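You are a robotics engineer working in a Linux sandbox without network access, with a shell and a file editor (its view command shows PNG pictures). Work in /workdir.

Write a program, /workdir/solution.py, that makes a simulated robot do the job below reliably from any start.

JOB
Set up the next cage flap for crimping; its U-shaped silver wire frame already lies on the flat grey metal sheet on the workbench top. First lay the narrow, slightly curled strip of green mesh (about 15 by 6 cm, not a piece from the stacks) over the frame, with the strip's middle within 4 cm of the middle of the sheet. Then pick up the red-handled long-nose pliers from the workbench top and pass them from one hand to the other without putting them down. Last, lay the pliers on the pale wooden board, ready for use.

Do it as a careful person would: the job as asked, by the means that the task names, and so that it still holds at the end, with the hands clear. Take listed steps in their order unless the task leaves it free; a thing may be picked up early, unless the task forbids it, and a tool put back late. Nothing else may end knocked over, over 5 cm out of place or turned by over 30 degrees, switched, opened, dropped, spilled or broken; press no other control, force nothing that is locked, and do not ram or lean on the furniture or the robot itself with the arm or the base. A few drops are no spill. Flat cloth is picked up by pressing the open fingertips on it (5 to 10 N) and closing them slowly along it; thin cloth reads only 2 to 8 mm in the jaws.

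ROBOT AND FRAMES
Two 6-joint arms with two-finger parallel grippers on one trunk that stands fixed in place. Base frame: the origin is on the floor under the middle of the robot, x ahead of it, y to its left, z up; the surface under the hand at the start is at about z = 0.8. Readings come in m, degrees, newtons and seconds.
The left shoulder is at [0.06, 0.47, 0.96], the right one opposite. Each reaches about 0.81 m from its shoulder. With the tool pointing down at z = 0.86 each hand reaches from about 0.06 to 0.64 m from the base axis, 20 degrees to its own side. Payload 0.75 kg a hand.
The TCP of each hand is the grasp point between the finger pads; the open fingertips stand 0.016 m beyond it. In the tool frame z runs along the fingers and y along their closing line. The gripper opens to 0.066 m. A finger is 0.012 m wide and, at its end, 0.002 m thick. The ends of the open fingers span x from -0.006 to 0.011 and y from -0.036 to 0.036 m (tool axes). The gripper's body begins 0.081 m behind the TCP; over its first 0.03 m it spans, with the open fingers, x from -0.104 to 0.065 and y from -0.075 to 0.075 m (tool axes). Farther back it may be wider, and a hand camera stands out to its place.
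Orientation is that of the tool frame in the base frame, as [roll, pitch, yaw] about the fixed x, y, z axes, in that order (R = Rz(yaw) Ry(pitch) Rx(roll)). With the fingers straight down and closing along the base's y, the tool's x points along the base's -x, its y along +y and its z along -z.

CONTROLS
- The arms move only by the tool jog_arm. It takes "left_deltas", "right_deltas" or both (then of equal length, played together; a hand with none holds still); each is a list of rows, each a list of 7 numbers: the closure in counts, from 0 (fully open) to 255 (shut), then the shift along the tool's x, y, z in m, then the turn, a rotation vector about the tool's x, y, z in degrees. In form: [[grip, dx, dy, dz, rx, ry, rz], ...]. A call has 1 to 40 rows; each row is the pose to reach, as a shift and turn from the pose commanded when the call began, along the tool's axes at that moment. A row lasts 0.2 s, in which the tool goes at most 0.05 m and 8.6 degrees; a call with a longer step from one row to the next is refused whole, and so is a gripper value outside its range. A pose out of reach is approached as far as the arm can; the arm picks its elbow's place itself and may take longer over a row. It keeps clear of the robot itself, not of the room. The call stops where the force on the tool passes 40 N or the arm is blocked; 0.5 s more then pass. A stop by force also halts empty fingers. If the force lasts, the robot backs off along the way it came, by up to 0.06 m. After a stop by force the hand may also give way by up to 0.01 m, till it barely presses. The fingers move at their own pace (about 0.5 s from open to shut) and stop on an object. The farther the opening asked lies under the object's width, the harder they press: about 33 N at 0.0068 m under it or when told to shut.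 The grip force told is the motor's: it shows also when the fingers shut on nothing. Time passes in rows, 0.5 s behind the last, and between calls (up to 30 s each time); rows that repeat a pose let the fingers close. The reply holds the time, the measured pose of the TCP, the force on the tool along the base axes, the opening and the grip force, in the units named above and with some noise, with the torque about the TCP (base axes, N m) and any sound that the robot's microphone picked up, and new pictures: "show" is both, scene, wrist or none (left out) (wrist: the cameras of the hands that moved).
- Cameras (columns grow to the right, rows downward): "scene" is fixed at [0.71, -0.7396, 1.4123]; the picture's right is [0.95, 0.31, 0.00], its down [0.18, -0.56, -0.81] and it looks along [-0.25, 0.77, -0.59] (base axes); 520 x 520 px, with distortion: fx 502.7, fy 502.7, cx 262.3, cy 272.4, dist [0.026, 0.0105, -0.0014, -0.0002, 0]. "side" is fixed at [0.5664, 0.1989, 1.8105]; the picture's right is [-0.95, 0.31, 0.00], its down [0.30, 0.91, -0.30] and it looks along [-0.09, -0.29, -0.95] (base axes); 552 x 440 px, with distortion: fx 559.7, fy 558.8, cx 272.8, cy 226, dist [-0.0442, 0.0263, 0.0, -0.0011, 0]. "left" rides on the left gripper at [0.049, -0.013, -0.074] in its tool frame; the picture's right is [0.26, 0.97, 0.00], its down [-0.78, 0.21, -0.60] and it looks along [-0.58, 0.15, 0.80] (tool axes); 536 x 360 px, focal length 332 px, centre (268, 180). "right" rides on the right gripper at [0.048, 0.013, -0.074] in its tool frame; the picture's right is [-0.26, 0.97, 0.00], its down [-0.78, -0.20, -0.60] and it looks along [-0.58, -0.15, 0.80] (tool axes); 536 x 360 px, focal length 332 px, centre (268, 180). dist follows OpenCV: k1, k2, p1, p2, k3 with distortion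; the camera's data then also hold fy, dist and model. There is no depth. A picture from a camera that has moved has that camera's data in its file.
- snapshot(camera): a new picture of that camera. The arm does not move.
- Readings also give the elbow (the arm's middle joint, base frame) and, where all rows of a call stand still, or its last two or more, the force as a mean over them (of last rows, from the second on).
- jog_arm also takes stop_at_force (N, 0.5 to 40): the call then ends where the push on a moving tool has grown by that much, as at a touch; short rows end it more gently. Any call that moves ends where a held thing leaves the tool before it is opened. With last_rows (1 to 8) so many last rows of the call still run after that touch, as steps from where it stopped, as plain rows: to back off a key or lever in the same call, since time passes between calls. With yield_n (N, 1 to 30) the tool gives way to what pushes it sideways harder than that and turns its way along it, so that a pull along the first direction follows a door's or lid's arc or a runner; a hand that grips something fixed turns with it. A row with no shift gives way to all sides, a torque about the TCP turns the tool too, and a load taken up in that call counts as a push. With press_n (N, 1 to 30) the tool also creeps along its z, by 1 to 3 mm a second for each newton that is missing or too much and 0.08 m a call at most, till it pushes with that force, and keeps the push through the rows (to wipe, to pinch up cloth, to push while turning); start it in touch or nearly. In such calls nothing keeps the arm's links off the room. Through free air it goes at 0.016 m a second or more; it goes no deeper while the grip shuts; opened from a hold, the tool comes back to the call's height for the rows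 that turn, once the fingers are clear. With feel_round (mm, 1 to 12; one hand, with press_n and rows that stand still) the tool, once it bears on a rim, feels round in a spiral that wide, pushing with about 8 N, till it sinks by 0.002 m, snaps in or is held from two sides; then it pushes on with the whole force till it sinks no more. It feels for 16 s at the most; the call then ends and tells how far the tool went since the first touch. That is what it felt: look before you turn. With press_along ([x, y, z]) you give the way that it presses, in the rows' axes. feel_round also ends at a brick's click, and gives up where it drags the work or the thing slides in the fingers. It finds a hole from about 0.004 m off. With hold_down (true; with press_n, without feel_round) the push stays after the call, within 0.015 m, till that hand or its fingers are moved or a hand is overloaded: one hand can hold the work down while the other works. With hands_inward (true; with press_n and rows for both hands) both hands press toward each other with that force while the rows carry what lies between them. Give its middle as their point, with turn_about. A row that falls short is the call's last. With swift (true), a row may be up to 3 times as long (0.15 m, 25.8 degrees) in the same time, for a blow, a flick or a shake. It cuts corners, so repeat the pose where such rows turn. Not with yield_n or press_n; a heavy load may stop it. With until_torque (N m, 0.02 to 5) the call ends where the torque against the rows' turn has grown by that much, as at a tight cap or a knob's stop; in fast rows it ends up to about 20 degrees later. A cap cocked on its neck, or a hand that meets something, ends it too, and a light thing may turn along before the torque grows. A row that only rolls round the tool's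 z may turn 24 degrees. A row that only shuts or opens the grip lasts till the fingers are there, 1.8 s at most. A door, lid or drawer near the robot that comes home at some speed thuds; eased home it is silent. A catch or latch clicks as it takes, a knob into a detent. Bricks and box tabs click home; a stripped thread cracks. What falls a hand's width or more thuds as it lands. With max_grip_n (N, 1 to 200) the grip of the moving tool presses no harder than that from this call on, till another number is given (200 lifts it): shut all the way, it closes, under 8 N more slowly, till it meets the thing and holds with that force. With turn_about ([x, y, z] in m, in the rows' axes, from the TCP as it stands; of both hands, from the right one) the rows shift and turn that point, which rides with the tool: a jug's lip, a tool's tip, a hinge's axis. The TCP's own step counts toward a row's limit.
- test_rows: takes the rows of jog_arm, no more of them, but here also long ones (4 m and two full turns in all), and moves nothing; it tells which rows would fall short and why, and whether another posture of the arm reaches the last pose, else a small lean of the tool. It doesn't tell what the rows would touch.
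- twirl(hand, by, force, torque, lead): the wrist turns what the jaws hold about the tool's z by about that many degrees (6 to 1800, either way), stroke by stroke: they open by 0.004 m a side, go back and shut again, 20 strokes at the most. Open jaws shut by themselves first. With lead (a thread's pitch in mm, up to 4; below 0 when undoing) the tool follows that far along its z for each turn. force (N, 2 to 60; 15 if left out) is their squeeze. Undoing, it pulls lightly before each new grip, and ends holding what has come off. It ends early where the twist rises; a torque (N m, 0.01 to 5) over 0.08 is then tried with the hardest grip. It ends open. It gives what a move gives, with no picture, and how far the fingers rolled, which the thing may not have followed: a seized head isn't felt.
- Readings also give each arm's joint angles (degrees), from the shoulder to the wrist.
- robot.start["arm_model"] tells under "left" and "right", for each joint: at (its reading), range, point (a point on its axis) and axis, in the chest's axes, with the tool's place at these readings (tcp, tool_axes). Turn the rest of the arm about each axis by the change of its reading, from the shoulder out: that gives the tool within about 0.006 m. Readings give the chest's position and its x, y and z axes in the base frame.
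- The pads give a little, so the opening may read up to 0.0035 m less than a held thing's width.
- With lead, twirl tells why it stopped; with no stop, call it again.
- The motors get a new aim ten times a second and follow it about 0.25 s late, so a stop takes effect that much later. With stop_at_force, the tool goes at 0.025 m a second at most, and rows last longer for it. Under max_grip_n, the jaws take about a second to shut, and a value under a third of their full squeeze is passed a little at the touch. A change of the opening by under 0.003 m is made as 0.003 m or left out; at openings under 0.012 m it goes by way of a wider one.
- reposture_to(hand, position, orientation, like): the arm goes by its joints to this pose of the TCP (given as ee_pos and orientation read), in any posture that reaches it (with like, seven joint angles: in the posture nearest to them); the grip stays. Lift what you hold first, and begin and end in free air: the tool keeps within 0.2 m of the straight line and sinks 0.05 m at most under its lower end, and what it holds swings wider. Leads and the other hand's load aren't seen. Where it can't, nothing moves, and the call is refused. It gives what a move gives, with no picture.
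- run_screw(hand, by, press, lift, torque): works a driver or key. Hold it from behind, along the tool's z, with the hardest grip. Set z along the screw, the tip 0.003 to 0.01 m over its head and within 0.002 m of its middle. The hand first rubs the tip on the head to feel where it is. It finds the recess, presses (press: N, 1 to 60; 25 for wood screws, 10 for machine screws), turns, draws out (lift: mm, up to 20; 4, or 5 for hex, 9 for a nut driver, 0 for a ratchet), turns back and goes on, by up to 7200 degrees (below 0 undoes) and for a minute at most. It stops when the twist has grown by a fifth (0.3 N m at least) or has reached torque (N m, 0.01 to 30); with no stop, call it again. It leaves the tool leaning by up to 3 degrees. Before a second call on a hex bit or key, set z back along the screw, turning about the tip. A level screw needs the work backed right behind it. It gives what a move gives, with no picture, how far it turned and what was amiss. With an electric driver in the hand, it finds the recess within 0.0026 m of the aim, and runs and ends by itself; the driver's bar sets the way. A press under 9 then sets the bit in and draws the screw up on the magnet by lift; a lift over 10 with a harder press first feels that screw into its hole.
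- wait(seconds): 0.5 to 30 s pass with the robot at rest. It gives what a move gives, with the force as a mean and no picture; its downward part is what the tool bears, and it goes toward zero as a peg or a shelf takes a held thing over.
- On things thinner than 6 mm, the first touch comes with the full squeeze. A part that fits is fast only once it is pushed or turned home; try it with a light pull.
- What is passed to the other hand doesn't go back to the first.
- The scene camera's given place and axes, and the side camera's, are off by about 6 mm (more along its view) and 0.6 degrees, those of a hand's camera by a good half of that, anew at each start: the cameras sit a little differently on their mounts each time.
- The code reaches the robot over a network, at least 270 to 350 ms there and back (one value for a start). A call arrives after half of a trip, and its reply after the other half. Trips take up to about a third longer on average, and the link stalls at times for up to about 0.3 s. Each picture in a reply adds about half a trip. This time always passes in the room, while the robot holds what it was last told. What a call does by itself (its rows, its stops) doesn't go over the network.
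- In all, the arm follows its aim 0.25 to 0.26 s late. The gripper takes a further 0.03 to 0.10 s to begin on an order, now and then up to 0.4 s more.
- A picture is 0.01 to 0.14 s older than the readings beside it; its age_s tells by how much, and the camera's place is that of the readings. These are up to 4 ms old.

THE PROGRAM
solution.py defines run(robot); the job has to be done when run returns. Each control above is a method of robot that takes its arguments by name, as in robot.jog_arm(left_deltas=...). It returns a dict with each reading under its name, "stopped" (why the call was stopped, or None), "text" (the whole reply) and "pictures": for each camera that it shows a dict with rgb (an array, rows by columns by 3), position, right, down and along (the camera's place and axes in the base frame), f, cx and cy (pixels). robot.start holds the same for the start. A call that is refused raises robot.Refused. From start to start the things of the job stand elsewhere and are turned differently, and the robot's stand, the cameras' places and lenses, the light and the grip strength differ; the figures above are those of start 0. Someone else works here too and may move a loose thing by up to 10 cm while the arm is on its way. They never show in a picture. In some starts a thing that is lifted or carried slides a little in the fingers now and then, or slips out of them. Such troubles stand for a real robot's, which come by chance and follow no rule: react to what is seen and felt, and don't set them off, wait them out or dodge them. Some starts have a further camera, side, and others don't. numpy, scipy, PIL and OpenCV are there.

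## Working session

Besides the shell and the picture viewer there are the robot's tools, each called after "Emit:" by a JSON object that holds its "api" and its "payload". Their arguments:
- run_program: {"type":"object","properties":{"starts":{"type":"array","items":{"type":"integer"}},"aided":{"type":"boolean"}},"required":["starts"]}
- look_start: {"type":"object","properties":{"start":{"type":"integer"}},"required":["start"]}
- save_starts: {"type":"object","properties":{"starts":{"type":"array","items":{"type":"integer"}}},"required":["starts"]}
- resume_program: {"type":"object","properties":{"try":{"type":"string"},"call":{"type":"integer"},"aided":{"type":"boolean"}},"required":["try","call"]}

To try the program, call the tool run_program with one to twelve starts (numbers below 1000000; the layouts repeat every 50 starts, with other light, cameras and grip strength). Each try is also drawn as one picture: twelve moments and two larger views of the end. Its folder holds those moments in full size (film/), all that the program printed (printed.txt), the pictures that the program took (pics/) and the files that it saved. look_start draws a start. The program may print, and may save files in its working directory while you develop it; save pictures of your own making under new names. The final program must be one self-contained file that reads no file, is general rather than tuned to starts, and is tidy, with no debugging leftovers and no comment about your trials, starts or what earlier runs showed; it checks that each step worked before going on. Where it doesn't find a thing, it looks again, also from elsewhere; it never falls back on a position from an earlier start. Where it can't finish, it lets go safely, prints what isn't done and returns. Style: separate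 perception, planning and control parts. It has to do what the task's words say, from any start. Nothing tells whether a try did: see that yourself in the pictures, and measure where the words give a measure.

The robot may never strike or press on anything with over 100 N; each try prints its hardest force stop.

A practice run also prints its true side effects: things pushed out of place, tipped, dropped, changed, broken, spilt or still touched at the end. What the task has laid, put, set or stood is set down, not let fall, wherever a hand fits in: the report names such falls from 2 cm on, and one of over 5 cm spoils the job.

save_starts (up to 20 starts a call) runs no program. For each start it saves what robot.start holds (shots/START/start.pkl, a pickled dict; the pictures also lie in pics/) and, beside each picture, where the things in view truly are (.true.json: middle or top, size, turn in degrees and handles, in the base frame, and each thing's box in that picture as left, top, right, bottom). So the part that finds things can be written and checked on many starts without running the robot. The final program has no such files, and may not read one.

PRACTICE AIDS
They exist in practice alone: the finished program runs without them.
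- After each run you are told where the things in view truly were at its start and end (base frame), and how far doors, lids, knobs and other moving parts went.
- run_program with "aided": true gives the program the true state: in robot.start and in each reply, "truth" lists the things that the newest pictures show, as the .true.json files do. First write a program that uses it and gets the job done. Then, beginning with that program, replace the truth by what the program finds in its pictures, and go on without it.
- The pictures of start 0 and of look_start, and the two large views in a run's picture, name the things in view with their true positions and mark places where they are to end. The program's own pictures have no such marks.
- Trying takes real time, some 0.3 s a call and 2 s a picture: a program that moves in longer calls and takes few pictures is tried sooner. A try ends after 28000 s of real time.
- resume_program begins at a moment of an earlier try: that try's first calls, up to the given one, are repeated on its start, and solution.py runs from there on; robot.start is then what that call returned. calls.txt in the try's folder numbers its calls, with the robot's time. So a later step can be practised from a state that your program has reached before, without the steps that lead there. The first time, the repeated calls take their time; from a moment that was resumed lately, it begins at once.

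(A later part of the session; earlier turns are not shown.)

```bash
cd /workdir; cat src/e_plan.py
```

```text
# ======================================================================================
# Planning
# ======================================================================================

OTHER = {"left": "right", "right": "left"}
TOOL_POINTS = np.vstack([*fingers(flat_pose(0, 0, 0, 0), 0.026), GRIPPER, (GRIPPER + [0.003, 0, 0.016]) / 2,
                         [0, 0, -0.22] + 0.05 * CUBE])
PLIERS_POINTS = np.array([[u, side * v, -PLIERS_HEIGHT] for side in (1, -1) for u, v in
                          [(0.052, 0.002), (0.025, 0.006), (0.0, 0.01), (-0.03, 0.017), (-0.065, 0.026), (-0.1, 0.025)]])
PLIERS_MIDDLE = np.array([-0.024, 0.0, 0.0])
STRIP_POINTS = np.c_[block(STRIP_SIZE, 0.03), np.full(15, -STRIP_WIRES.height)]
PASS_HEIGHT = BENCH_Z + 0.068
PASS_ANGLE = 88.0


@dataclass(frozen=True)
class Site:
    """A place to grip the pliers, in their frame: how the fingers lean there, and how far above the bench they end."""
    u: float
    v: float
    direction: float
    opening: float
    tilts: tuple = (10, 20, 30, 38, 44, 50, 54, 57)
    squeeze: float = 200
    widths: tuple = (0.007, 0.016)
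    lift: float = 0.0
    dislike: float = 0.0


@dataclass(frozen=True)
class Grip:
    hand: str
    site: Site
    tilt: float
    skew: float = 0.0

    @cached_property
    def hold(self):
        """The tool's pose in the pliers' frame; the fingers' lowest corner is level with their underside."""
        axes = tool_axes(self.site.direction + self.skew, self.tilt)
        pad, corner = axes @ [0.005, 0.0, 0.011], axes @ [0.010, 0.0, 0.016]
        return Pose(np.array([self.site.u - pad[0], self.site.v - pad[1], -PLIERS_HEIGHT - corner[2]]), axes)


@dataclass(frozen=True)
class Move:
    """A grip on the lying pliers; with a way (poses of the tool), they are slid to the goal and not lifted."""
    cost: float = np.inf
    grip: Grip = None
    way: list = None
    goal: Pose = None


def cheapest(moves):
    return min(moves, key=lambda move: move.cost, default=Move())


# Two hands fit on one handle if they lean away from each other, and each holds the pliers level.
END = Site(-0.075, -0.0203, 5.0, 0.026, (20, 30, 38, 44, 50, 56))
NECK = Site(-0.043, -0.0138, 194.0, 0.021, (20, 32, 38, 44, 51))
# By the head or a handle's tail, far pliers can be steered over the bench to where a hand can pick them up.
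STEER_SITES = (Site(0.011, 0.0, 180.0, 0.034, squeeze=14, widths=(0.011, 0.026), lift=0.005),
               Site(0.020, 0.0, 180.0, 0.032, squeeze=14, widths=(0.009, 0.024), lift=0.005, dislike=1.0),
               Site(-0.086, -0.0205, 0.0, 0.028, squeeze=14, widths=(0.006, 0.016)),
               Site(-0.086, 0.0205, 0.0, 0.028, squeeze=14, widths=(0.006, 0.016), dislike=1.0))
# The tapering nose holds only between the very fingertips, and only serves for a gentle, straight tug.
TUG_SITES = tuple(Site(u, 0.0, 180.0, 0.026, squeeze=14, widths=(0.002, 0.02), lift=0.006, dislike=dislike)
                  for u, dislike in ((0.028, 0.0), (0.035, 0.4), (0.041, 1.0), (0.047, 2.5)))


def strip_hold(direction, tilt):
    """The tool's pose in the strip's frame: a finger on each long edge, at the crown of its arch."""
    axes = tool_axes(direction, tilt)
    return Pose(-axes @ [0.0025, 0.0, 0.007], axes)


def best(options, what):
    """The option of least cost, from pairs of cost and option."""
    cost, option = min(options, key=lambda pair: pair[0], default=(np.inf, None))
    if not np.isfinite(cost):
        raise Trouble(f"there is no way to {what}")
    return option


class Planner:
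    """Chooses hands, grips and poses for the bench as it stands; each choice has a cost."""

    def __init__(self, calibration, things, clutter, moving=None):
        self.calibration, self.things = calibration, things
        grid = bench_grid(*BENCH_AREA, MAP_STEP / 3)[::3, ::3]
        heights = clutter
        for name, size, height in (("sheet", SHEET_SIZE, 0.003), ("board", BOARD_SIZE, BOARD_HEIGHT),
                                   ("strip", STRIP_SIZE, 0.02)):
            if name != moving:
                heights = np.maximum(heights, height * (covers(things[name], size, grid) > 0))
        self.heights = cv2.dilate(heights, np.ones((7, 7)))
        self.layings = {}

    def ground(self, points):
        cells = ((points[:, :2] - np.min(BENCH_AREA, axis=1)) / MAP_STEP).astype(int)
        return self.heights[tuple(np.clip(cells, 0, np.array(self.heights.shape) - 1).T)]

    def crowding(self, points):
        """The cost of points that reach down into things on the bench."""
        ground = self.ground(points)
        return 0.5 * np.sum((ground > 0) * ramp(ground + BENCH_Z - points[:, 2], -0.004, 0.006))

    def strain(self, hand, pose):
        """The cost of an arm that is near full stretch, near a joint's end or near a straight wrist."""
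        model = self.calibration.models[hand]
        if model.slack(pose) <= 0.001:
            return np.inf
        angles = self.calibration.readings_for(hand, pose)
        _, _, elbow, roll, pitch, spin = angles
        if not model.in_range(angles, 1.0) or pitch < 6:
            return np.inf
        return (4 * ramp(elbow, 45, 10) ** 2 + 8 * ramp(elbow, 22, 6) + ramp(elbow, 130, 165) + ramp(pitch, 25, 6)
                + ramp(pitch, 110, 126) + ramp(max(abs(roll), abs(spin)), 130, 175))

    def effort(self, hand, pose):
        strain = self.strain(hand, pose)
        return strain + self.crowding(pose.apply(TOOL_POINTS)) if np.isfinite(strain) else strain

    def viewpoint(self, hand, target, distance, direction=None):
        """A pose from which the hand's camera sees a place well, between and above the fingertips."""
        outward = bearing(target - self.calibration.models[hand].shoulder)
        mount = self.calibration.mount(hand)
        ray = mount.R @ [0.0, -0.15, 1.0]
        seen = mount.p + np.outer(np.array([1.0, 1.2, 1.5, 2.0]) * distance, ray / np.linalg.norm(ray))
        options = []
        for turn, tilt, (farther, point) in itertools.product((0, 25, -25, 50, -50), range(-10, 51, 10), enumerate(seen)):
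            axes = tool_axes((outward if direction is None else direction) + turn, tilt)
            pose = Pose(target - axes @ point, axes)
            if pose.p[2] > target[2] + 0.075:
                cost = abs(turn) / 30 + abs(tilt - 5) / 30 + 0.6 * farther + self.strain(hand, pose)
                options.append((cost + 0.2 * self.crowding(pose.apply(TOOL_POINTS)), pose))
        return best(options, f"look at {target.round(2)} with the {hand} hand")

    def strip_move(self, goal):
        """The hand, its hold and where it lays the strip: at the goal, else where the other hand gets on with it."""
        strip, options = self.things["strip"], []
        midway = [flat_pose(x, y, BENCH_Z + STRIP_WIRES.height, yaw) for x, y, yaw in itertools.product(
            (0.36, 0.42), np.arange(-0.15, 0.16, 0.03), range(0, 360, 45))]
        midway = [pose for pose in midway if not self.ground(pose.apply(STRIP_POINTS)).any()
                  and np.linalg.norm(pose.p - strip.p) > 0.04]
        for hand, direction, tilt in itertools.product(HANDS, (0, 180), (0, -10, 10, 20, 30, 40)):
            hold = strip_hold(direction, tilt)
            cost = self.strain(hand, strip @ hold) + abs(tilt) / 25
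            if np.isfinite(cost):
                options += [(cost + self.effort(hand, pose @ hold), (hand, hold, pose))
                            for pose in (goal, goal @ flat_pose(0, 0, 0, 180))]
                options += [(cost + 6 + self.strain(hand, pose @ hold) + 10 * np.linalg.norm(pose.p - goal.p),
                             (hand, hold, pose)) for pose in midway]
        return best(options, "bring the strip to the sheet")

    @cached_property
    def board_places(self):
        """Poses of the pliers on the board, with a cost for nearness to its edges, least first."""
        board, places = self.things["board"], []
        for du, dv, yaw in itertools.product(np.arange(-0.09, 0.091, 0.015), np.arange(-0.03, 0.031, 0.015), range(0, 360, 15)):
            pose = board @ flat_pose(du, dv, PLIERS_HEIGHT, yaw) @ flat_pose(*-PLIERS_MIDDLE, 0)
            margin = covers(board, BOARD_SIZE, pose.apply(PLIERS_POINTS)).min()
            if margin > 0.004:
                places.append((2 * ramp(margin, 0.035, 0.0) ** 2 + 15 * np.hypot(du, dv), pose))
        return sorted(places, key=lambda place: place[0])

    def laying(self, grip):
        """The cost of laying the pliers on the board with this grip, and the pose to lay them in."""
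        if grip not in self.layings:
            found = (np.inf, None)
            for cost, pose in self.board_places:
                if cost < found[0]:
                    found = min(found, (cost + self.effort(grip.hand, pose @ grip.hold), pose), key=lambda pair: pair[0])
            self.layings[grip] = found
        return self.layings[grip]

    def taking(self, grip):
        """The cost of going on with the other hand from this grip, and that hand's grip."""
        site = NECK if grip.site == END else END
        grips = [Grip(OTHER[grip.hand], site, tilt) for tilt in site.tilts if tilt + grip.tilt >= PASS_ANGLE]
        return min([(self.laying(other)[0] + abs(other.tilt - 44) / 20, other) for other in grips],
                   key=lambda pair: pair[0], default=(np.inf, None))

    def meeting(self, giving, taking):
        """Where the pliers change hands: in easy reach of both, and over the bare bench."""
        side, options = 1 if giving.hand == "right" else -1, []
        for x, y, direction in itertools.product(np.arange(0.36, 0.57, 0.04), np.arange(-0.15, 0.16, 0.025), range(60, 121, 10)):
            pose = flat_pose(x, y, PASS_HEIGHT, side * direction - giving.site.direction)
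            cost = self.strain(giving.hand, pose @ giving.hold) + self.strain(taking.hand, pose @ taking.hold)
            if np.isfinite(cost):
                tool = pose @ taking.hold
                cost += self.strain(taking.hand, tool.shifted(-0.045 * tool.R[:, 2])) + abs(direction - 90) / 100
                options.append((cost + self.crowding(pose.at_height(BENCH_Z + 0.007).apply(PLIERS_POINTS)) / 2, pose))
        return best(options, "pass the pliers from hand to hand")

    def grips(self, hand, sites):
        """The three best grips at these sites on the pliers as they lie."""
        grips = [Grip(hand, site, tilt, skew) for site in sites for tilt in site.tilts for skew in range(-40, 41, 10)]
        moves = [Move(self.effort(hand, self.things["pliers"] @ grip.hold) + grip.site.dislike + (grip.skew / 22) ** 2
                      + ramp(grip.tilt, 40, 60), grip) for grip in grips]
        return [move for move in sorted(moves, key=lambda move: move.cost)[:3] if np.isfinite(move.cost)]

    def sliding(self, grip, goal):
        """The move that slides the pliers to a goal; they turn square to the fingers, which stand up as they go."""
        square = replace(grip, skew=0.0)
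        start, shares = self.things["pliers"] @ grip.hold @ square.hold.inverse(), np.linspace(0, 1, 13)
        short, moves = wrap(goal.yaw - start.yaw), []
        for turn, last_tilt in itertools.product((short, short - 360 * np.sign(short)), {grip.tilt, 45, 35, 25, 10}):
            if last_tilt <= grip.tilt and abs(turn) < 200:
                places = [flat_pose(*start.p + share * (goal.p - start.p), start.yaw + share * turn) for share in shares]
                way = [place @ replace(square, tilt=grip.tilt + share * (last_tilt - grip.tilt)).hold
                       for place, share in zip(places, shares)]
                effort = np.mean([self.effort(grip.hand, pose) for pose in way])
                if np.isfinite(effort):
                    angles = [self.calibration.readings_for(grip.hand, pose) for pose in way]
                    scrape = np.mean([self.crowding(place.apply(PLIERS_POINTS)) for place in places])
                    if np.abs(np.diff(angles, axis=0)).max() < 30:
                        moves.append(Move(effort + 3 * scrape + (grip.tilt - last_tilt) / 60, grip, way, goal))
        return cheapest(moves)

    def steering(self, hand, onward):
        """The move that steers the pliers toward where this hand can take one of the onward grips."""
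        pliers, chosen = self.things["pliers"], self.grips(hand, STEER_SITES)
        places = [flat_pose(x, y, pliers.p[2], yaw) @ flat_pose(*-PLIERS_MIDDLE, 0) for x, y, yaw in itertools.product(
            np.arange(0.42, 0.70, 0.03), np.arange(-0.18, 0.19, 0.03), range(0, 360, 15))]
        places = [pose for pose in places if not self.ground(pose.apply(PLIERS_POINTS * [1.15, 1.6, 1])).any()]
        if not chosen or not places:
            return Move()
        marks = np.array([pose.apply(PLIERS_POINTS[[0, 5]]).ravel() for pose in [pliers] + places])
        distances = 6 * np.linalg.norm(marks[:, None] - marks[None, 1:], axis=2)
        picking = np.array([min(cost + 2 * self.effort(hand, pose @ grip.hold) for grip, cost in onward.items())
                            for pose in places])
        costs = distances[0] + np.minimum(picking, 2 + np.min(2 * distances[1:] + picking, axis=1))
        found = Move()
        for taking, k in itertools.product(chosen, np.argsort(costs)[:150]):
            if taking.cost + costs[k] < found.cost and distances[0, k] > 0.2:
                move = self.sliding(taking.grip, places[k])
                found = cheapest([found, replace(move, cost=move.cost + taking.cost + costs[k])])
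        return found

    def tugging(self, hand):
        """The move that draws the pliers straight in by the nose."""
        moves = []
        for taking, length in itertools.product(self.grips(hand, TUG_SITES), (0.02, 0.04, 0.06, 0.08)):
            tool = self.things["pliers"] @ taking.grip.hold
            start = tool @ replace(taking.grip, skew=0.0).hold.inverse()
            move = self.sliding(taking.grip, start @ flat_pose(length, 0, 0, 0))
            moves.append(replace(move, cost=move.cost + taking.cost + 40 * (0.08 - length)))
        return cheapest(moves)

    def pliers_move(self, hand, to_pass):
        """This hand's best next move on the lying pliers, whether it is to pass them on or to lay them."""
        grips = [Grip(hand, site, tilt) for site in (END, NECK) for tilt in site.tilts]
        costs = [(self.taking if to_pass else self.laying)(grip)[0] + abs(grip.tilt - 42) / 20 for grip in grips]
        onward = {grip: cost for grip, cost in zip(grips, costs) if np.isfinite(cost)}
        if not onward:
            return Move()
        least = min(onward.values())
        found = cheapest(Move(cost + self.effort(hand, self.things["pliers"] @ grip.hold), grip)
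                         for grip, cost in onward.items())
        if found.cost > least + 2:
            move = self.steering(hand, {grip: cost for grip, cost in onward.items() if 38 <= grip.tilt <= 44} or onward)
            found = cheapest([found, replace(move, cost=move.cost + 1.5)])
        if found.cost > least + 8:
            move = self.tugging(hand)
            found = cheapest([found, replace(move, cost=move.cost + least + 8)])
        return found
```

```bash
cd /workdir; cat src/d_see.py
```

```text
# ======================================================================================
# Perception: the things on the bench
# ======================================================================================

BENCH_AREA = ((0.16, 0.92), (-0.50, 0.50))
MAP_STEP = 0.0045
WOOD_TONE = np.array([0.24, 0.0, -0.21], np.float32)
CUBE = np.array(list(itertools.product((-1.0, 1.0), repeat=3)))
FINGER = np.array([[x, y, 0.017] for x in (-0.004, 0.010) for y in (0.0, 0.004)]
                  + [[x, y, -0.05] for x in (-0.018, 0.027) for y in (0.0, 0.035)])
GRIPPER = np.array([[x, y, z] for x, y, z in [(-0.104, 0.03, -0.10), (-0.09, 0.03, -0.14), (0.077, 0.035, -0.10),
                                              (0.06, 0.035, -0.14), (0.025, 0.075, -0.08), (-0.025, 0.075, -0.08),
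                                              (0.03, 0.06, -0.05), (-0.02, 0.06, -0.05)] for y in (y, -y)])


def fingers(tool, opening):
    return [tool.apply((FINGER + [0, opening / 2, 0]) * [1, side, 1]) for side in (1, -1)]


def arm_parts(calibration, hand, angles, opening):
    """Sets of points whose hulls together cover an arm."""
    tool = calibration.tool(hand, angles)
    shoulder, elbow, wrist = calibration.models[hand].chain(angles)[2][[1, 2, 4]]
    spine = np.vstack([np.linspace(shoulder, elbow, 5), np.linspace(elbow, wrist, 5), tool.apply([[0, 0, -0.13]])])
    return fingers(tool, opening) + [tool.apply(GRIPPER)] + [point + 0.045 * CUBE for point in spine]


class Sight(View):
    """A view that knows which of its pixels the robot itself covers."""

    def __init__(self, picture, pose, parts):
        super().__init__(picture, pose)
        self.tones = np.log(cv2.GaussianBlur(self.rgb.astype(np.float32), (0, 0), 0.6) + 8)
        self.clear = np.ones(self.rgb.shape[:2], np.float32)
        for part in parts:
            if np.all((part - self.pose.p) @ self.pose.R[:, 2] > 0.005):
                cv2.fillConvexPoly(self.clear, cv2.convexHull(self.project(part).round().astype(np.int32)), 0)
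        self.clear = cv2.erode(self.clear, np.ones((5, 5)), borderValue=0)
        grid = bench_grid((0.3, 0.8), (-0.4, 0.4), 0.01)
        tones = self.sample(self.tones, grid)
        wood = tones[(self.sample(self.clear, grid) > 0.99) & (wood_cue(tones) > 0.5)]
        if len(wood) > 50:
            wood = wood[yellowness(wood) < np.percentile(yellowness(wood), 20) + 0.06]
            self.tones += WOOD_TONE - np.median(wood, axis=0)
        else:
            self.tones -= np.median(self.tones[..., 1])


def ramp(values, zero, one):
    return np.clip((values - zero) / (one - zero), 0, 1)


def warmth(tones):
    return tones[..., 0] - tones[..., 1]


def yellowness(tones):
    return tones[..., 1] - tones[..., 2] - warmth(tones)


def wood_cue(tones):
    return ramp(warmth(tones), 0.10, 0.18) * ramp(warmth(tones), 0.7, 0.5)


def sheet_cue(tones):
    return ramp(np.abs(warmth(tones) + 0.02), 0.17, 0.11) * ramp(tones[..., 1], -1.3, -0.9)


def board_cue(tones):
    """Wood of a yellower hue than the bench's, or so bright that it looks white."""
    yellow = ramp(yellowness(tones), 0.0, 0.05) * ramp(warmth(tones), 0.02, 0.06) * ramp(tones[..., 1], -0.6, -0.3)
    white = ramp(np.abs(warmth(tones) - 0.01), 0.1, 0.06) * ramp(tones[..., 1], 0.15, 0.4)
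    return np.maximum(yellow, white)


def red_cue(tones):
    """Red, also where a sheen turns it toward purple."""
    blueness = np.minimum(tones[..., 2] - tones[..., 1] + 0.2, 0.6)
    return ramp(np.minimum(warmth(tones) + blueness, 4 * warmth(tones)), 0.45, 0.75)


def wire_cue(tones):
    """Thin lines that are both greener and darker than what lies round them."""
    kernel = np.ones((5, 5), np.uint8)
    greener = cv2.morphologyEx(warmth(tones), cv2.MORPH_BLACKHAT, kernel)
    darker = cv2.morphologyEx(tones[..., 0], cv2.MORPH_BLACKHAT, kernel)
    return np.clip(np.minimum(4 * greener, 3 * darker), 0, 1)


def mesh_cue(tones):
    """Wires close together, with the bench or the sheet showing through."""
    return ramp(cv2.blur(wire_cue(tones), (9, 9)), 0.04, 0.12) * ramp(cv2.blur(warmth(tones), (9, 9)), -0.25, -0.15)


def silver_cue(tones):
    """Thin lines that are brighter than what lies round them and, unlike the seams, not warm."""
    brighter = cv2.morphologyEx(tones[..., 2], cv2.MORPH_TOPHAT, np.ones((5, 5), np.uint8))
    return ramp(brighter, 0.1, 0.3) * ramp(tones[..., 0] - tones[..., 2], 0.15, 0.05)


def evidence(sights, cue, grid):
    """The cue on a grid, from -1 to 1 and mostly by the sharpest sights; 0 where none sees."""
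    total, weight = 0.0, 1e-9
    for sight in sights:
        offset = (grid - sight.pose.p).astype(np.float32)
        sharpness = sight.focal[0] ** 2 * 1e-6 * np.abs(offset[..., 2]) / np.sum(offset ** 2, axis=-1) ** 1.5
        share = (sight.sample(sight.clear, grid) > 0.99) * sharpness ** 2
        total = total + share * (2 * cue(sight.sample(sight.tones, grid)) - 1)
        weight = weight + share
    return (total / weight).astype(np.float32)


@dataclass(frozen=True)
class Pattern:
    """How a thing looks from above: its cue shows at the inner points and not at the outer ones."""
    cue: object
    height: float
    inner: np.ndarray
    outer: np.ndarray
    enough: float
    period: float = 180.0
    arch: float = 0.0

    def kernel(self, turn, step, half):
        kernel = np.zeros((2 * half + 1, 2 * half + 1), np.float32)
        for points, weight in ((self.inner, 0.5), (self.outer, -0.5)):
            cells = np.round(points @ rot([0, 0, turn])[:2, :2].T / step).astype(int) + half
            np.add.at(kernel, tuple(cells.T), weight / len(points))
        return kernel

    def match(self, sights, frame, reach, step, turns):
        """The best pose within reach of a frame and at these turns from it, and its score (1 at best)."""
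        half = int(np.linalg.norm(self.outer, axis=1).max() / step) + 2
        spans = np.round(np.broadcast_to(reach, 2) / step).astype(int)
        u, v = step * np.mgrid[-half - spans[0]:half + spans[0] + 1, -half - spans[1]:half + spans[1] + 1]
        surface = np.stack([u, v, -self.arch * np.minimum((2 * u / STRIP_SIZE[0]) ** 2, 1.0)], axis=-1)
        image = cv2.GaussianBlur(evidence(sights, self.cue, frame.apply(surface)), (0, 0), 0.8)
        found = []
        for turn in turns:
            scores = cv2.matchTemplate(image, self.kernel(turn, step, half), cv2.TM_CCORR)
            _, score, _, (column, row) = cv2.minMaxLoc(scores)
            found.append((score, turn, *((row, column) - spans) * step))
        score, turn, du, dv = max(found)
        return frame @ flat_pose(du, dv, 0.0, turn), score

    def search(self, sights, near=None, reach=0.15):
        """The best pose on the whole bench, or within reach of a place, and its score."""
        if near is None:
            near, reach = np.mean(BENCH_AREA, axis=1), np.ptp(BENCH_AREA, axis=1) / 2
        frame = flat_pose(near[0], near[1], BENCH_Z + self.height, 0.0)
        pose, _ = self.match(sights, frame, reach, 0.0015, np.arange(0.0, self.period, 7.5))
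        return self.match(sights, pose, 0.012, 0.0015, np.arange(-6.0, 6.1, 1.0))


def lattice(us, vs):
    return np.array(list(itertools.product(us, vs)))


def block(size, spacing=0.002):
    """Points that fill a rectangle about the origin."""
    return lattice(*(np.linspace(-side / 2, side / 2, int(side / spacing) + 1) for side in size))


def slab_pattern(cue, height, size, rim, enough):
    around = block(size + 2 * rim)
    return Pattern(cue, height, block(size - 0.002), around[np.any(np.abs(around) > size / 2 + 0.001, axis=1)], enough)


def grid_pattern():
    """The strip wire by wire: the cue shows on the wires, and neither between nor beside them."""
    long_wires, cross_wires = MESH_PITCH * np.arange(-2, 3), MESH_PITCH * np.arange(-5.5, 6)
    along, across = np.arange(-0.071, 0.072, 0.001), np.arange(-0.029, 0.030, 0.001)
    gaps = np.r_[MESH_PITCH * np.arange(-2.5, 3), -3 * MESH_PITCH, 3 * MESH_PITCH]
    return Pattern(wire_cue, 0.0133, np.vstack([lattice(along, long_wires), lattice(cross_wires, across)]),
                   np.vstack([lattice(along, gaps), lattice(MESH_PITCH * np.r_[-6.5, -6:7, 6.5], across)]),
                   0.1, arch=0.0127)


def handle_balls(hinge=0.0):
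    """Balls that make up the two red handles, in the pliers' frame; the second swings on the hinge."""
    u = np.linspace(HANDLE[0, 0], HANDLE[-1, 0], 36)
    v, radii = (np.interp(-u, -HANDLE[:, 0], HANDLE[:, k]) for k in (1, 2))
    fixed = np.c_[u, v, 0 * u]
    return np.vstack([fixed, fixed * [1, -1, 1] @ rot([0, 0, -hinge]).T]), np.r_[radii, radii]


def handles_pattern():
    centres, radii = handle_balls()
    points = block((0.24, 0.08), 0.001)
    gap = np.min(np.linalg.norm(points[:, None] - centres[:, :2], axis=2) - radii, axis=1)
    return Pattern(red_cue, PLIERS_HEIGHT, points[gap < 0], points[(gap > 0.002) & (gap < 0.012)], 0.35, 360.0)


SHEET_SIZE = np.array([0.25, 0.185])
BOARD_SIZE, BOARD_HEIGHT = np.array([0.24, 0.14]), 0.015
STRIP_SIZE, MESH_PITCH = np.array([0.146, 0.061]), 0.0127
PLIERS_HEIGHT, HANDLE_FLATNESS = 0.007, 0.72
HANDLE = np.array([[-0.0307, -0.0118, 0.0053], [-0.038, -0.0143, 0.0045], [-0.056, -0.0188, 0.0050],
                   [-0.073, -0.0207, 0.0049], [-0.0955, -0.0203, 0.0042]])
HANDLES_MIDDLE = np.array([-0.06, 0.0, 0.0])
SHEET = slab_pattern(sheet_cue, 0.002, SHEET_SIZE, 0.02, 0.5)
BOARD = slab_pattern(board_cue, BOARD_HEIGHT, BOARD_SIZE, 0.02, 0.45)
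STRIP = slab_pattern(mesh_cue, 0.009, STRIP_SIZE, 0.02, 0.4)
STRIP_WIRES = grid_pattern()
PLIERS = handles_pattern()
PATTERNS = {"sheet": SHEET, "board": BOARD, "strip": STRIP, "pliers": PLIERS}


def fit_strip(sight, guess, reach):
    """The strip's pose from its wires, near a guess; None if they aren't there."""
    pose, score = STRIP_WIRES.match([sight], guess, reach, 0.001, np.arange(-5.0, 5.1, 1.0))
    if score < STRIP_WIRES.enough:
        return None
    return STRIP_WIRES.match([sight], pose, 0.002, 0.0006, np.arange(-1.0, 1.1, 0.5))[0]


def frame_middle(sight, sheet):
    """The middle of the silver wire that lies on the sheet, in the sheet's frame."""
    grid = bench_grid(*np.outer(SHEET_SIZE / 2 - 0.01, [-1, 1]), 0.001, 0.001)
    wire = grid[evidence([sight], silver_cue, sheet.apply(grid)) > 0.5]
    if len(wire) < 100:
        raise Trouble("the wire frame did not show on the sheet")
    return wire.mean(axis=0)


def red_outline(sight):
    """Rays along the outlines of red patches, but for where the robot or the picture's edge cuts them."""
    red = ((red_cue(sight.tones) > 0.5) & (sight.clear > 0)).astype(np.uint8)
    outlines = cv2.findContours(cv2.morphologyEx(red, cv2.MORPH_CLOSE, np.ones((3, 3))),
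                                cv2.RETR_EXTERNAL, cv2.CHAIN_APPROX_NONE)[0]
    pixels = np.vstack([np.zeros((0, 2), int)] + [line[:, 0] for line in outlines if len(line) > 15])
    pixels = pixels[cv2.erode(sight.clear, np.ones((5, 5)))[pixels[:, 1], pixels[:, 0]] > 0]
    return sight.rays(pixels.astype(float)) if len(pixels) else np.zeros((0, 3))


def outline_misses(pose, hinge, sight, rays):
    """By how much rays pass outside the handles, and how far along them that is."""
    centres, radii = handle_balls(hinge)
    squash = np.array([1.0, 1.0, HANDLE_FLATNESS])
    to_centres = centres - pose.inverse().apply(sight.pose.p) * squash
    directions = rays @ pose.R * squash
    along = directions @ to_centres.T / np.linalg.norm(directions, axis=1, keepdims=True)
    misses = np.sqrt(np.maximum(np.sum(to_centres ** 2, axis=1) - along ** 2, 1e-12)) - radii
    return misses.min(axis=1), np.linalg.norm(to_centres, axis=1).mean()


def redness(pose, hinge, sights):
    """Of the handles' points that these sights should show, the share that is red."""
    points = pose.apply(handle_balls(hinge)[0])[None]
    seen = np.array([sight.sample(sight.clear, points)[0] > 0.99 for sight in sights])
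    red = np.array([red_cue(sight.sample(sight.tones, points))[0] > 0.5 for sight in sights])
    return (seen & red).sum() / max(seen.sum(), 20)


def fit_pliers(sights, guess, shift_spread, turn_spread):
    """The pliers' pose from the handles' outlines, near a guess with this spread; None if they aren't there."""
    spread = np.r_[np.broadcast_to(shift_spread, 3), np.broadcast_to(turn_spread, 3), 2.0]
    outlines = [(sight, red_outline(sight)) for sight in sights]
    middle = guess.apply(HANDLES_MIDDLE)

    def unpack(state):
        change = state * spread
        turn = rot(change[3:6])
        return Pose(middle + change[:3] + turn @ (guess.p - middle), turn @ guess.R), change[6]

    def residuals(state, chosen, slack):
        parts = [state]
        for sight, rays in chosen:
            misses, distance = outline_misses(*unpack(state), sight, rays)
            misses = misses / np.hypot(slack, distance / sight.focal[0])
            parts.append(0.5 * np.sign(misses) * np.sqrt(np.log1p(misses ** 2)))
        return np.concatenate(parts)

    state = np.zeros(7)
    for slack, gate in ((0.006, 0.03), (0.002, 0.012), (0.0004, 0.005)):
        near = [(sight, rays[outline_misses(*unpack(state), sight, rays)[0] < gate]) for sight, rays in outlines]
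        chosen = [(sight, rays[::len(rays) // 150 + 1]) for sight, rays in near if len(rays) > 20]
        state = least_squares(residuals, state, args=(chosen, slack), max_nfev=20).x
    pose, hinge = unpack(state)
    return pose if redness(pose, hinge, sights) > 0.6 else None


def covers(pose, size, points):
    """How far inside a level rectangle each point is; below zero for those outside."""
    return np.min(size / 2 - np.abs(pose.inverse().apply(points)[..., :2]), axis=-1)


def clutter_heights(sights, things):
    """A map of what else stands on the bench: wires count as low, and all that isn't wood as tall."""
    grid = bench_grid(*BENCH_AREA, MAP_STEP / 3, BENCH_Z + 0.003)
    wires = cv2.dilate((evidence(sights, silver_cue, grid) > -0.3).astype(np.uint8), np.ones((3, 3)))
    tall = cv2.blur(evidence(sights, wood_cue, grid), (11, 11)) < -0.01
    heights = np.where(tall, 0.25, 0.004 * wires)
    for name, size in (("sheet", SHEET_SIZE), ("board", BOARD_SIZE), ("strip", STRIP_SIZE), ("pliers", (0.2, 0.06))):
        own = covers(things[name], np.array(size), grid) > -0.025
        heights[own] = 0.004 * wires[own] if name == "sheet" else 0.0
    heights[grid[..., 0] < things["sheet"].p[0] - SHEET_SIZE[0] / 2] = 0.0
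    return heights[::3, ::3]
```

```bash
cd /workdir; cat src/c_calib.py; ls dev runs | head -100; cat dev/mk.sh dev/log.py dev/brief.py dev/pics.py dev/res.py
```

```text
# ======================================================================================
# Perception: where the hands and cameras truly are, from the seams between the planks
# ======================================================================================

PLANK_WIDTH = 0.10
FULL_OPENING = 0.066
TIP_OUTLINE = np.array([[0.0107, 0.0344, 0.0073], [0.0078, 0.034, 0.016], [-0.0028, 0.034, 0.016],
                        [-0.0045, 0.034, 0.0052]])


def bench_grid(x_range, y_range, step, z=BENCH_Z):
    """Points of a level grid: rows run along x, columns along y."""
    step_x, step_y = np.broadcast_to(step, 2)
    x, y = np.meshgrid(np.arange(*x_range, step_x), np.arange(*y_range, step_y), indexing="ij")
    return np.stack([x, y, np.full_like(x, z)], axis=-1)


def seam_points(view):
    """Bench points that lie on a thin pale line with wood on both sides."""
    x, y, z = view.pose.p
    if z - BENCH_Z > 0.45:
        grid = bench_grid((0.2, 0.9), (-0.5, 0.5), (0.002, 0.001))
    else:
        span = np.clip(3.5 * (z - BENCH_Z), 0.3, 0.6)
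        grid = bench_grid((x - span, x + span), (y - span, y + span), (0.002, 0.001))
    side = 6
    seen = view.sample(np.ones(view.rgb.shape[:2], np.float32), grid) > 0.99
    seen = cv2.erode(seen.astype(np.uint8), np.ones((3, 2 * side + 5), np.uint8)) > 0
    top = cv2.GaussianBlur(view.sample(view.rgb, grid).astype(np.float32), (0, 0), 1.0)
    log = np.log(top + 8)
    green, warmth = log[..., 1], log[..., 0] - log[..., 2]
    ridge = green - np.maximum(np.roll(green, side, 1), np.roll(green, -side, 1))
    wooden = np.minimum(np.roll(warmth, side, 1), np.roll(warmth, -side, 1)) > 0.12
    crest = (green >= np.roll(green, 1, 1)) & (green > np.roll(green, -1, 1))
    i, j = np.nonzero(seen & wooden & crest & (ridge > 0.15) & (warmth > 0.03))
    offsets = np.arange(-side, side + 1)
    profile = top[i[:, None], np.clip(j[:, None] + offsets, 0, top.shape[1] - 1), 1]
    base = np.maximum(profile[:, :1], profile[:, -1:])
    weight = np.clip(profile - 0.7 * base - 0.3 * profile[:, side:side + 1], 0, None)
    return grid[i, j, :2] + np.outer(0.001 * (weight @ offsets) / (weight.sum(1) + 1e-9), [0, 1])


def find_seams(view):
    """Each seam in the picture, best first, as the camera's rays to two points of it."""
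    points, seams = seam_points(view), []
    while len(points) >= 20 and len(seams) < 10:
        x, y = points[:, 0] - view.pose.p[0], points[:, 1] - view.pose.p[1]
        votes, line = 0, None
        for slope in np.arange(-0.3, 0.3, 0.005):
            counts = np.bincount(np.round((y - slope * x + 3.0) / 0.001).astype(int))
            counts = np.convolve(counts, np.ones(3), "same")
            if counts.max() > votes:
                votes, line = counts.max(), (slope, counts.argmax() * 0.001 - 3.0)
        if votes < 20:
            break
        for width in (0.002, 0.0015):
            miss = np.abs(y - np.polyval(line, x))
            line = np.polyfit(x[miss < width], y[miss < width], 1)
        ends = np.percentile(x[miss < width], [10, 90])
        rays = np.c_[ends, np.polyval(line, ends), [BENCH_Z - view.pose.p[2]] * 2] @ view.pose.R
        seams.append(rays / np.linalg.norm(rays, axis=1, keepdims=True))
        points = points[miss > 0.008]
    return seams


def tip_outline(side):
    """Outline of a fully open finger's end in the tool frame; side is the sign of its y."""
    return TIP_OUTLINE * [1, side, 1]


def find_tip(shade, outline):
    """By how many pixels a fingertip lies off its expected outline, in a picture of log brightness."""
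    reach, total = 28, 0.0
    shifts = np.mgrid[-reach:reach:0.5, -reach:reach:0.5].astype(np.float32)
    for a, b in zip(outline[:-1], outline[1:]):
        normal = np.array([b[1] - a[1], a[0] - b[0]]) / np.linalg.norm(b - a)
        normal *= np.sign(normal @ (a + b - 2 * outline.mean(axis=0)))
        edge = sum(side * cv2.remap(shade, shifts[1] + np.float32(u), shifts[0] + np.float32(v), cv2.INTER_LINEAR)
                   for side in (1, -1) for u, v in np.linspace(a, b, 10)[1:-1] + 1.2 * side * normal)
        total = total + np.sqrt(np.maximum(edge / 8, 0))
    row, column = np.unravel_index(np.argmax(total), total.shape)
    return shifts[::-1, row, column] if total[row, column] > 1.2 else None


class Calibration:
    """Estimates each arm's joint offsets, sag and camera seat from the seams and the fingertips.

    The seams run along x, one plank apart. The state holds where one of them lies and, for each
    hand, six joint offsets, six sag factors, and a turn and a shift of the camera in the tool frame.
    """

    HAND_SPREAD = np.r_[1.2, 1.2, 1.2, 3.0, 3.0, 3.0, 0.0, 0.7, 1.5, 1.5, 1.5, 0.0,
                        [0.4] * 3, [0.0035] * 3] + 1e-6
    HAND_JITTER = np.r_[[0.15] * 3, [0.0006] * 3]
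    FIXED_JITTER = np.r_[[0.7] * 3, [0.008] * 3]
    RAY_NOISE = 0.002
    TIP_NOISE = 0.8

    def __init__(self, start, models):
        self.models = models
        self.mounts = {}
        for hand in HANDS:
            read = Pose(np.array(start[f"{hand}_ee_pos"]), Rotation.from_euler(
                "xyz", start[f"{hand}_orientation"], degrees=True).as_matrix())
            self.mounts[hand] = read.inverse() @ View(start["pictures"][hand]).pose
        self.slots = {"left": slice(1, 19), "right": slice(19, 37)}
        self.spread = np.r_[1.0, self.HAND_SPREAD, self.HAND_SPREAD]
        self.state = np.zeros(37)
        self.covariance = np.diag(self.spread ** 2)
        self.shots, self.tips = [], []

    def offsets(self, hand, angles):
        """True minus read joint angles, and each joint's lever for the hand's weight."""
        tool, axes, points = self.models[hand].chain(angles)
        levers = np.sum(np.cross(tool.p - points, -UP) * axes, axis=1)
        own = self.state[self.slots[hand]]
        return own[:6] + own[6:12] * levers, levers

    def tool(self, hand, angles):
        return self.models[hand].pose(angles + self.offsets(hand, angles)[0])

    def readings_for(self, hand, pose):
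        """The angles that the joints read when the tool truly has this pose."""
        true = self.models[hand].solve(pose)
        return true - self.offsets(hand, true)[0]

    def mount(self, hand):
        own, given = self.state[self.slots[hand]], self.mounts[hand]
        return Pose(given.p + own[15:18], rot(own[12:15]) @ given.R)

    def camera(self, hand, angles):
        """The camera's pose, and how its turn and its shift from the seams depend on the state."""
        offsets, levers = self.offsets(hand, angles)
        tool, axes, points = self.models[hand].chain(angles + offsets)
        pose = tool @ self.mount(hand)
        joints = np.vstack([axes.T, np.radians(np.cross(axes, pose.p - points)).T])
        jacobian = np.zeros((6, len(self.state)))
        jacobian[4, 0] = -1.0
        jacobian[:, self.slots[hand]] = np.hstack([joints, joints * levers, np.kron(np.eye(2), tool.R)])
        return pose, jacobian

    def misses(self, pose, seams):
        """Angles (rad) by which rays miss their seams, and their slopes in the camera's turn and shift."""
        values, slopes = [], []
        for rays, index in seams:
            to_seam = np.array([0.0, self.state[0] + index * PLANK_WIDTH - pose.p[1], BENCH_Z - pose.p[2]])
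            normal = np.cross([1.0, 0.0, 0.0], to_seam) / np.linalg.norm(to_seam)
            for ray in rays @ pose.R.T:
                values.append(normal @ ray)
                slopes.append(np.r_[np.radians(np.cross(ray, normal)),
                                    normal * (to_seam @ ray) / (to_seam @ to_seam)])
        return np.array(values), np.array(slopes)

    def adjust(self, pose, doubt, seams):
        """The likeliest camera pose for these numbered seams, and its chi-square."""
        change, moved, cost = np.zeros(6), pose, 0.0
        for _ in range(3 if seams else 0):
            values, slopes = self.misses(moved, seams)
            surprise = slopes @ change - values
            noise = slopes @ doubt @ slopes.T + self.RAY_NOISE ** 2 * np.eye(len(values))
            weighted = np.linalg.solve(noise, surprise)
            change, cost = doubt @ slopes.T @ weighted, surprise @ weighted
            moved = Pose(pose.p + change[3:], rot(change[:3]) @ pose.R)
        return moved, cost

    @staticmethod
    def seam_y(pose, rays):
        directions = rays @ pose.R.T
        return np.mean(pose.p[1] + directions[:, 1] * (BENCH_Z - pose.p[2]) / directions[:, 2])

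    def number(self, pose, doubt, found):
        """Give the found lines their seam numbers and drop those that are no seams."""
        best_score, best = 0.0, []
        for skip, slip in itertools.product((0, 1), (0, -1, 1)):
            taken, moved, cost = [], pose, 0.0
            for rays in found[skip:]:
                index = round((self.seam_y(moved, rays) - self.state[0]) / PLANK_WIDTH)
                trial = taken + [(rays, index + (0 if taken else slip))]
                trial_pose, trial_cost = self.adjust(pose, doubt, trial)
                if trial_cost < cost + 14:
                    taken, moved, cost = trial, trial_pose, trial_cost
            if 15 * len(taken) - cost > best_score:
                best_score, best = 15 * len(taken) - cost, taken
        return best

    def tip_miss(self, hand, picture, point, pixel):
        """By how much a point of the tool misses its pixel, and how that depends on the state."""
        mount, design = self.mount(hand), np.zeros((2, len(self.state)))
        miss = View(picture, mount).project(point) - pixel
        for k, step in enumerate(1e-5 * np.eye(6)):
            moved = View(picture, Pose(mount.p + step[3:], rot(step[:3]) @ mount.R))
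            design[:, self.slots[hand].start + 12 + k] = (moved.project(point) - pixel - miss) / 1e-5
        return miss, design

    def refit(self):
        for _ in range(2):
            normal = np.diag(self.spread ** -2.0)
            pull = -normal @ self.state
            for hand, angles, seams in self.shots:
                pose, jacobian = self.camera(hand, angles)
                values, slopes = self.misses(pose, seams)
                noise = (slopes * self.HAND_JITTER ** 2) @ slopes.T + self.RAY_NOISE ** 2 * np.eye(len(values))
                design = slopes @ jacobian
                normal += design.T @ np.linalg.solve(noise, design)
                pull -= design.T @ np.linalg.solve(noise, values)
            for hand, picture, point, pixel in self.tips:
                miss, design = self.tip_miss(hand, picture, point, pixel)
                normal += design.T @ design / self.TIP_NOISE ** 2
                pull -= design.T @ miss / self.TIP_NOISE ** 2
            self.covariance = np.linalg.inv(normal)
            self.state += self.covariance @ pull

    def learn(self, hand, angles, picture):
        """Take in a hand camera's picture, made with the hand free in the air."""
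        pose, jacobian = self.camera(hand, angles)
        found = find_seams(View(picture, pose))
        if found and not self.shots:
            self.state[0] = self.seam_y(pose, found[0])
        doubt = jacobian @ self.covariance @ jacobian.T + np.diag(self.HAND_JITTER ** 2)
        seams = self.number(pose, doubt, found)
        if seams:
            self.shots.append((hand, angles, seams))
            self.refit()

    def learn_tips(self, hand, pictures):
        """Take in where the open fingertips are; the mean of several pictures blurs all else away."""
        shade = np.mean([np.log(p["rgb"].mean(axis=2, dtype=np.float32) + 8) for p in pictures], axis=0)
        shade = cv2.GaussianBlur(shade, (0, 0), 0.8)
        for _ in range(2):
            view = View(pictures[0], self.mount(hand))
            self.tips = [tip for tip in self.tips if tip[0] != hand]
            for side in (1, -1):
                shift = find_tip(shade, view.project(tip_outline(side)))
                middle = tip_outline(side)[1:3].mean(axis=0)
                if shift is not None:
                    self.tips.append((hand, pictures[0], middle, view.project(middle) + shift))
            self.refit()

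    def fixed_view(self, picture):
        """A fixed camera's view, its pose set right by the seams."""
        view, doubt = View(picture), np.diag(self.FIXED_JITTER ** 2)
        if not self.shots:
            return view
        seams = self.number(view.pose, doubt, find_seams(view))
        return View(picture, self.adjust(view.pose, doubt, seams)[0])
dev:
an10.py
an11.py
an12.py
an13.py
an14.py
an15.py
an16.py
an17.py
an18.py
an19.py
an20.py
an21.py
an3.py
an30.py
an31.py
an4.py
an5.py
an6.py
an7.py
an8.py
an9.py
base.py
brief.py
e1.py
e10.py
e11.py
e12.py
e13.py
e14.py
e15.py
e16.py
e2.py
e20.py
e3.py
e4.py
e5.py
e6.py
e7.py
e8.py
e9.py
ids.txt
lib.py
log.py
mk.sh
off.py
pics.py
plan.py
reach.py
res.py
seam.py
seams.py
sheet.py
table.py
tips.pkl

runs:
003_start1
004_start0
005_start3
006_start2
007_start0
007_start13
007_start23
007_start35
007_start7
007_start8
008_start13
008_start8
009_start21
009_start25
010_start25
011_start8
012_start16
012_start21
013_start16
013_start21
014_start16
014_start21
015_start16
015_start21
016_start16
016_start21
017_start16
018_start21
018_start9
019_start21
019_start9
020_start9
021_start9
022_start9
023_start9
024_start9
025_start9
026_start9
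027_start9
028_start9
029_start9
030_start9
031_start9
#!/bin/bash
# usage: mk.sh [extra.py]  (all parts + logging + optional experiment); mk.sh final
cd /workdir
if [ "$1" = final ]; then cat src/[a-g]_*.py > solution.py; else cat src/[a-g]_*.py dev/log.py $1 > solution.py; fi
python3 -m py_compile solution.py


# ---- development logging ----
import pickle,traceback
np.set_printoptions(suppress=True,linewidth=200,precision=1)
NOTES=[]
def note(*a):
    NOTES.append(' '.join(str(x) for x in a))
class Logged:
    def __init__(s,robot):
        s._r=robot; s.start=robot.start; s.Refused=robot.Refused; s.log=[('start',{},robot.start)]
    def __getattr__(s,name):
        def f(**kw):
            r=getattr(s._r,name)(**kw); s.log.append((name,kw,r))
            odd=[l for l in r['text'].split('\n') if l!='taken' and not l.startswith(('left_','right_','time_s','chest','left joints allow','right joints allow'))]
            if odd: note('   !',len(s.log)-1,name,odd)
            return r
        return f
    def save(s): pickle.dump(s.log,open('log.pkl','wb'))
def fmt(x):
    if isinstance(x,Pose): return f'({x.p[0]:.3f},{x.p[1]:.3f},{x.p[2]:.3f} y{x.yaw:.0f} t{np.degrees(np.arccos(min(1,abs(x.R[2,2])))):.0f})'
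    if isinstance(x,Grip): return f"[{x.hand[0]} {'END' if x.site==END else 'NECK' if x.site==NECK else (x.site.u,x.site.v)} t{x.tilt} k{x.skew}]"
    if isinstance(x,Move): return f'Move {x.cost:.1f} {fmt(x.grip)} {fmt(x.goal)}'
    if isinstance(x,Arm): return x.hand[0]
    if isinstance(x,(float,np.floating)): return f'{x:.4g}'
    if isinstance(x,tuple): return '<'+' '.join(fmt(y) for y in x)+'>'
    if isinstance(x,list): return f'[{len(x)}]'
    if isinstance(x,(Shot,Sight,np.ndarray,dict)): return '.'
    return str(x)
LOG=[None]
def spy(cls,name,extra=None):
    f=getattr(cls,name)
    def g(self,*a,**k):
        try: r=f(self,*a,**k)
        except Trouble as e:
            note(len(LOG[0].log)-1,name,*map(fmt,a),'RAISED',e); raise
        note(len(LOG[0].log)-1,name,*map(fmt,a),'->',fmt(r),extra(self,*a) if extra else ''); return r
    setattr(cls,name,g)
def _e(arm,pose):
    h=arm.pose; return f"err {pose.R.T@(h.p-pose.p)*1e3} dz {(h.p-pose.p)[2]*1e3:.1f} {np.linalg.norm(rotvec(h.R@pose.R.T)):.1f} F {arm.rig.reply[arm.hand+'_ft_force']} e{arm.angles[2]:.0f} p{arm.angles[4]:.0f}"
spy(Arm,'trace',lambda s,p,*a:_e(s,p[-1])); spy(Arm,'swing',lambda s,p,*a:_e(s,p)); spy(Arm,'squeeze',lambda s,*a:f'w{s.width*1e3:.1f}')
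spy(Pattern,'search',lambda s,*a:s.cue.__name__)
for n in ('strip_move','meeting'): spy(Planner,n)
for n in ('last_look','choose_hand','measure_strip','measure_pliers','held_pliers','has_moved','strip_is_laid','pliers_are_laid','set_down','search_everywhere'): spy(Job,n)
_run=run
def run(robot):
    robot=LOG[0]=Logged(robot)
    try: _run(robot)
    except Exception: print(traceback.format_exc()[-900:])
    finally:
        robot.save(); open('notes.txt','w').write('\n'.join(NOTES)+'\n')
import sys,glob,re
for d in sorted(glob.glob(f'/workdir/runs/{sys.argv[1]}*')):
    print('==',d.split('/')[-1])
    for l in open(d+'/notes.txt'):
        if re.search(sys.argv[2] if len(sys.argv)>2 else 'RAISED|!|last_look|squeeze|has_moved|is_laid|are_laid|everywhere',l): print('  ',l.strip()[:200])
import sys,pickle,glob; sys.path.insert(0,'/workdir/dev'); import lib,cv2,numpy as np
ims=[]
for spec in sys.argv[2:]:
    run,calls=spec.split(':'); log=pickle.load(open(glob.glob(f'/workdir/runs/{run}')[0]+'/log.pkl','rb'))
    for i in eval('['+calls+']'):
        for c,p in log[i][2]['pictures'].items():
            im=p['rgb']; im=cv2.resize(im,(int(im.shape[1]*360/im.shape[0]),360)); cv2.putText(im,f'{run[-7:]} {i} {c}',(5,18),0,0.6,(255,255,0),2); ims.append(im)
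lib.save('/workdir/m1.png',lib.grid(ims,int(sys.argv[1])))
"""usage: res.py RUN exp.py -> solution.py that resumes with RUN's calibration and calls experiment(job, robot)"""
exec(open('dev/off.py').read())
import subprocess
log,C,V,th=replay(sys.argv[1])
src=open(sys.argv[2]).read()
head=f'''
STATE=np.array({C.state.tolist()})
MOUNTS={{{",".join(f'"{h}":Pose(np.array({C.mounts[h].p.tolist()}),np.array({C.mounts[h].R.tolist()}))' for h in HANDS)}}}
CAMS={[c for c in log[0][2]["pictures"] if c not in HANDS]}
def _run(robot):
    robot.start['pictures']={{c:robot.snapshot(camera=c)['pictures'][c] for c in ['left','right']+CAMS}}
    job=Job(robot); C=job.rig.calibration; C.state=STATE.copy(); C.mounts=MOUNTS; C.shots=[0]; C.learn=lambda *a:None
    for a in job.arms.values(): a.closure=int(round(255*(1-a.width/0.066)))
    sights=job.rig.sights([job.rig.shoot(c) for c in CAMS])
    th={{t['name']:t for t in truth(robot,None)}}
    f=lambda n,z,d=0: flat_pose(*th[n]['centre'][:2],z,th[n]['yaw']+d)
    job.things=dict(sheet=f('zinc sheet',0.802,90),board=f('cage base board',0.815),strip=f('curled fifteen by six centimetre mesh panel',0.8133),pliers=tpl(robot)[0])
    job.clutter=np.zeros(bench_grid(*BENCH_AREA,MAP_STEP/3)[::3,::3].shape[:2])
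    experiment(job,robot)
def truth(robot,name):
    out=[]
    for c in CAMS[::-1]:
        out+=robot.snapshot(camera=c)['truth']
        k=[t for t in out if t['name']==name]
        if k: return k[0]
    return None if name else out
def tpl(robot):
    t=truth(robot,'long-nose pliers')
    if t is None: return None,None
    P=flat_pose(*t['centre'],t['yaw']); return flat_pose(*P.apply([0.024,0.0097,0]),t['yaw']),t.get('tilt')
'''
open('/tmp/exp.py','w').write(head+src)
subprocess.run(['dev/mk.sh','/tmp/exp.py'])
```

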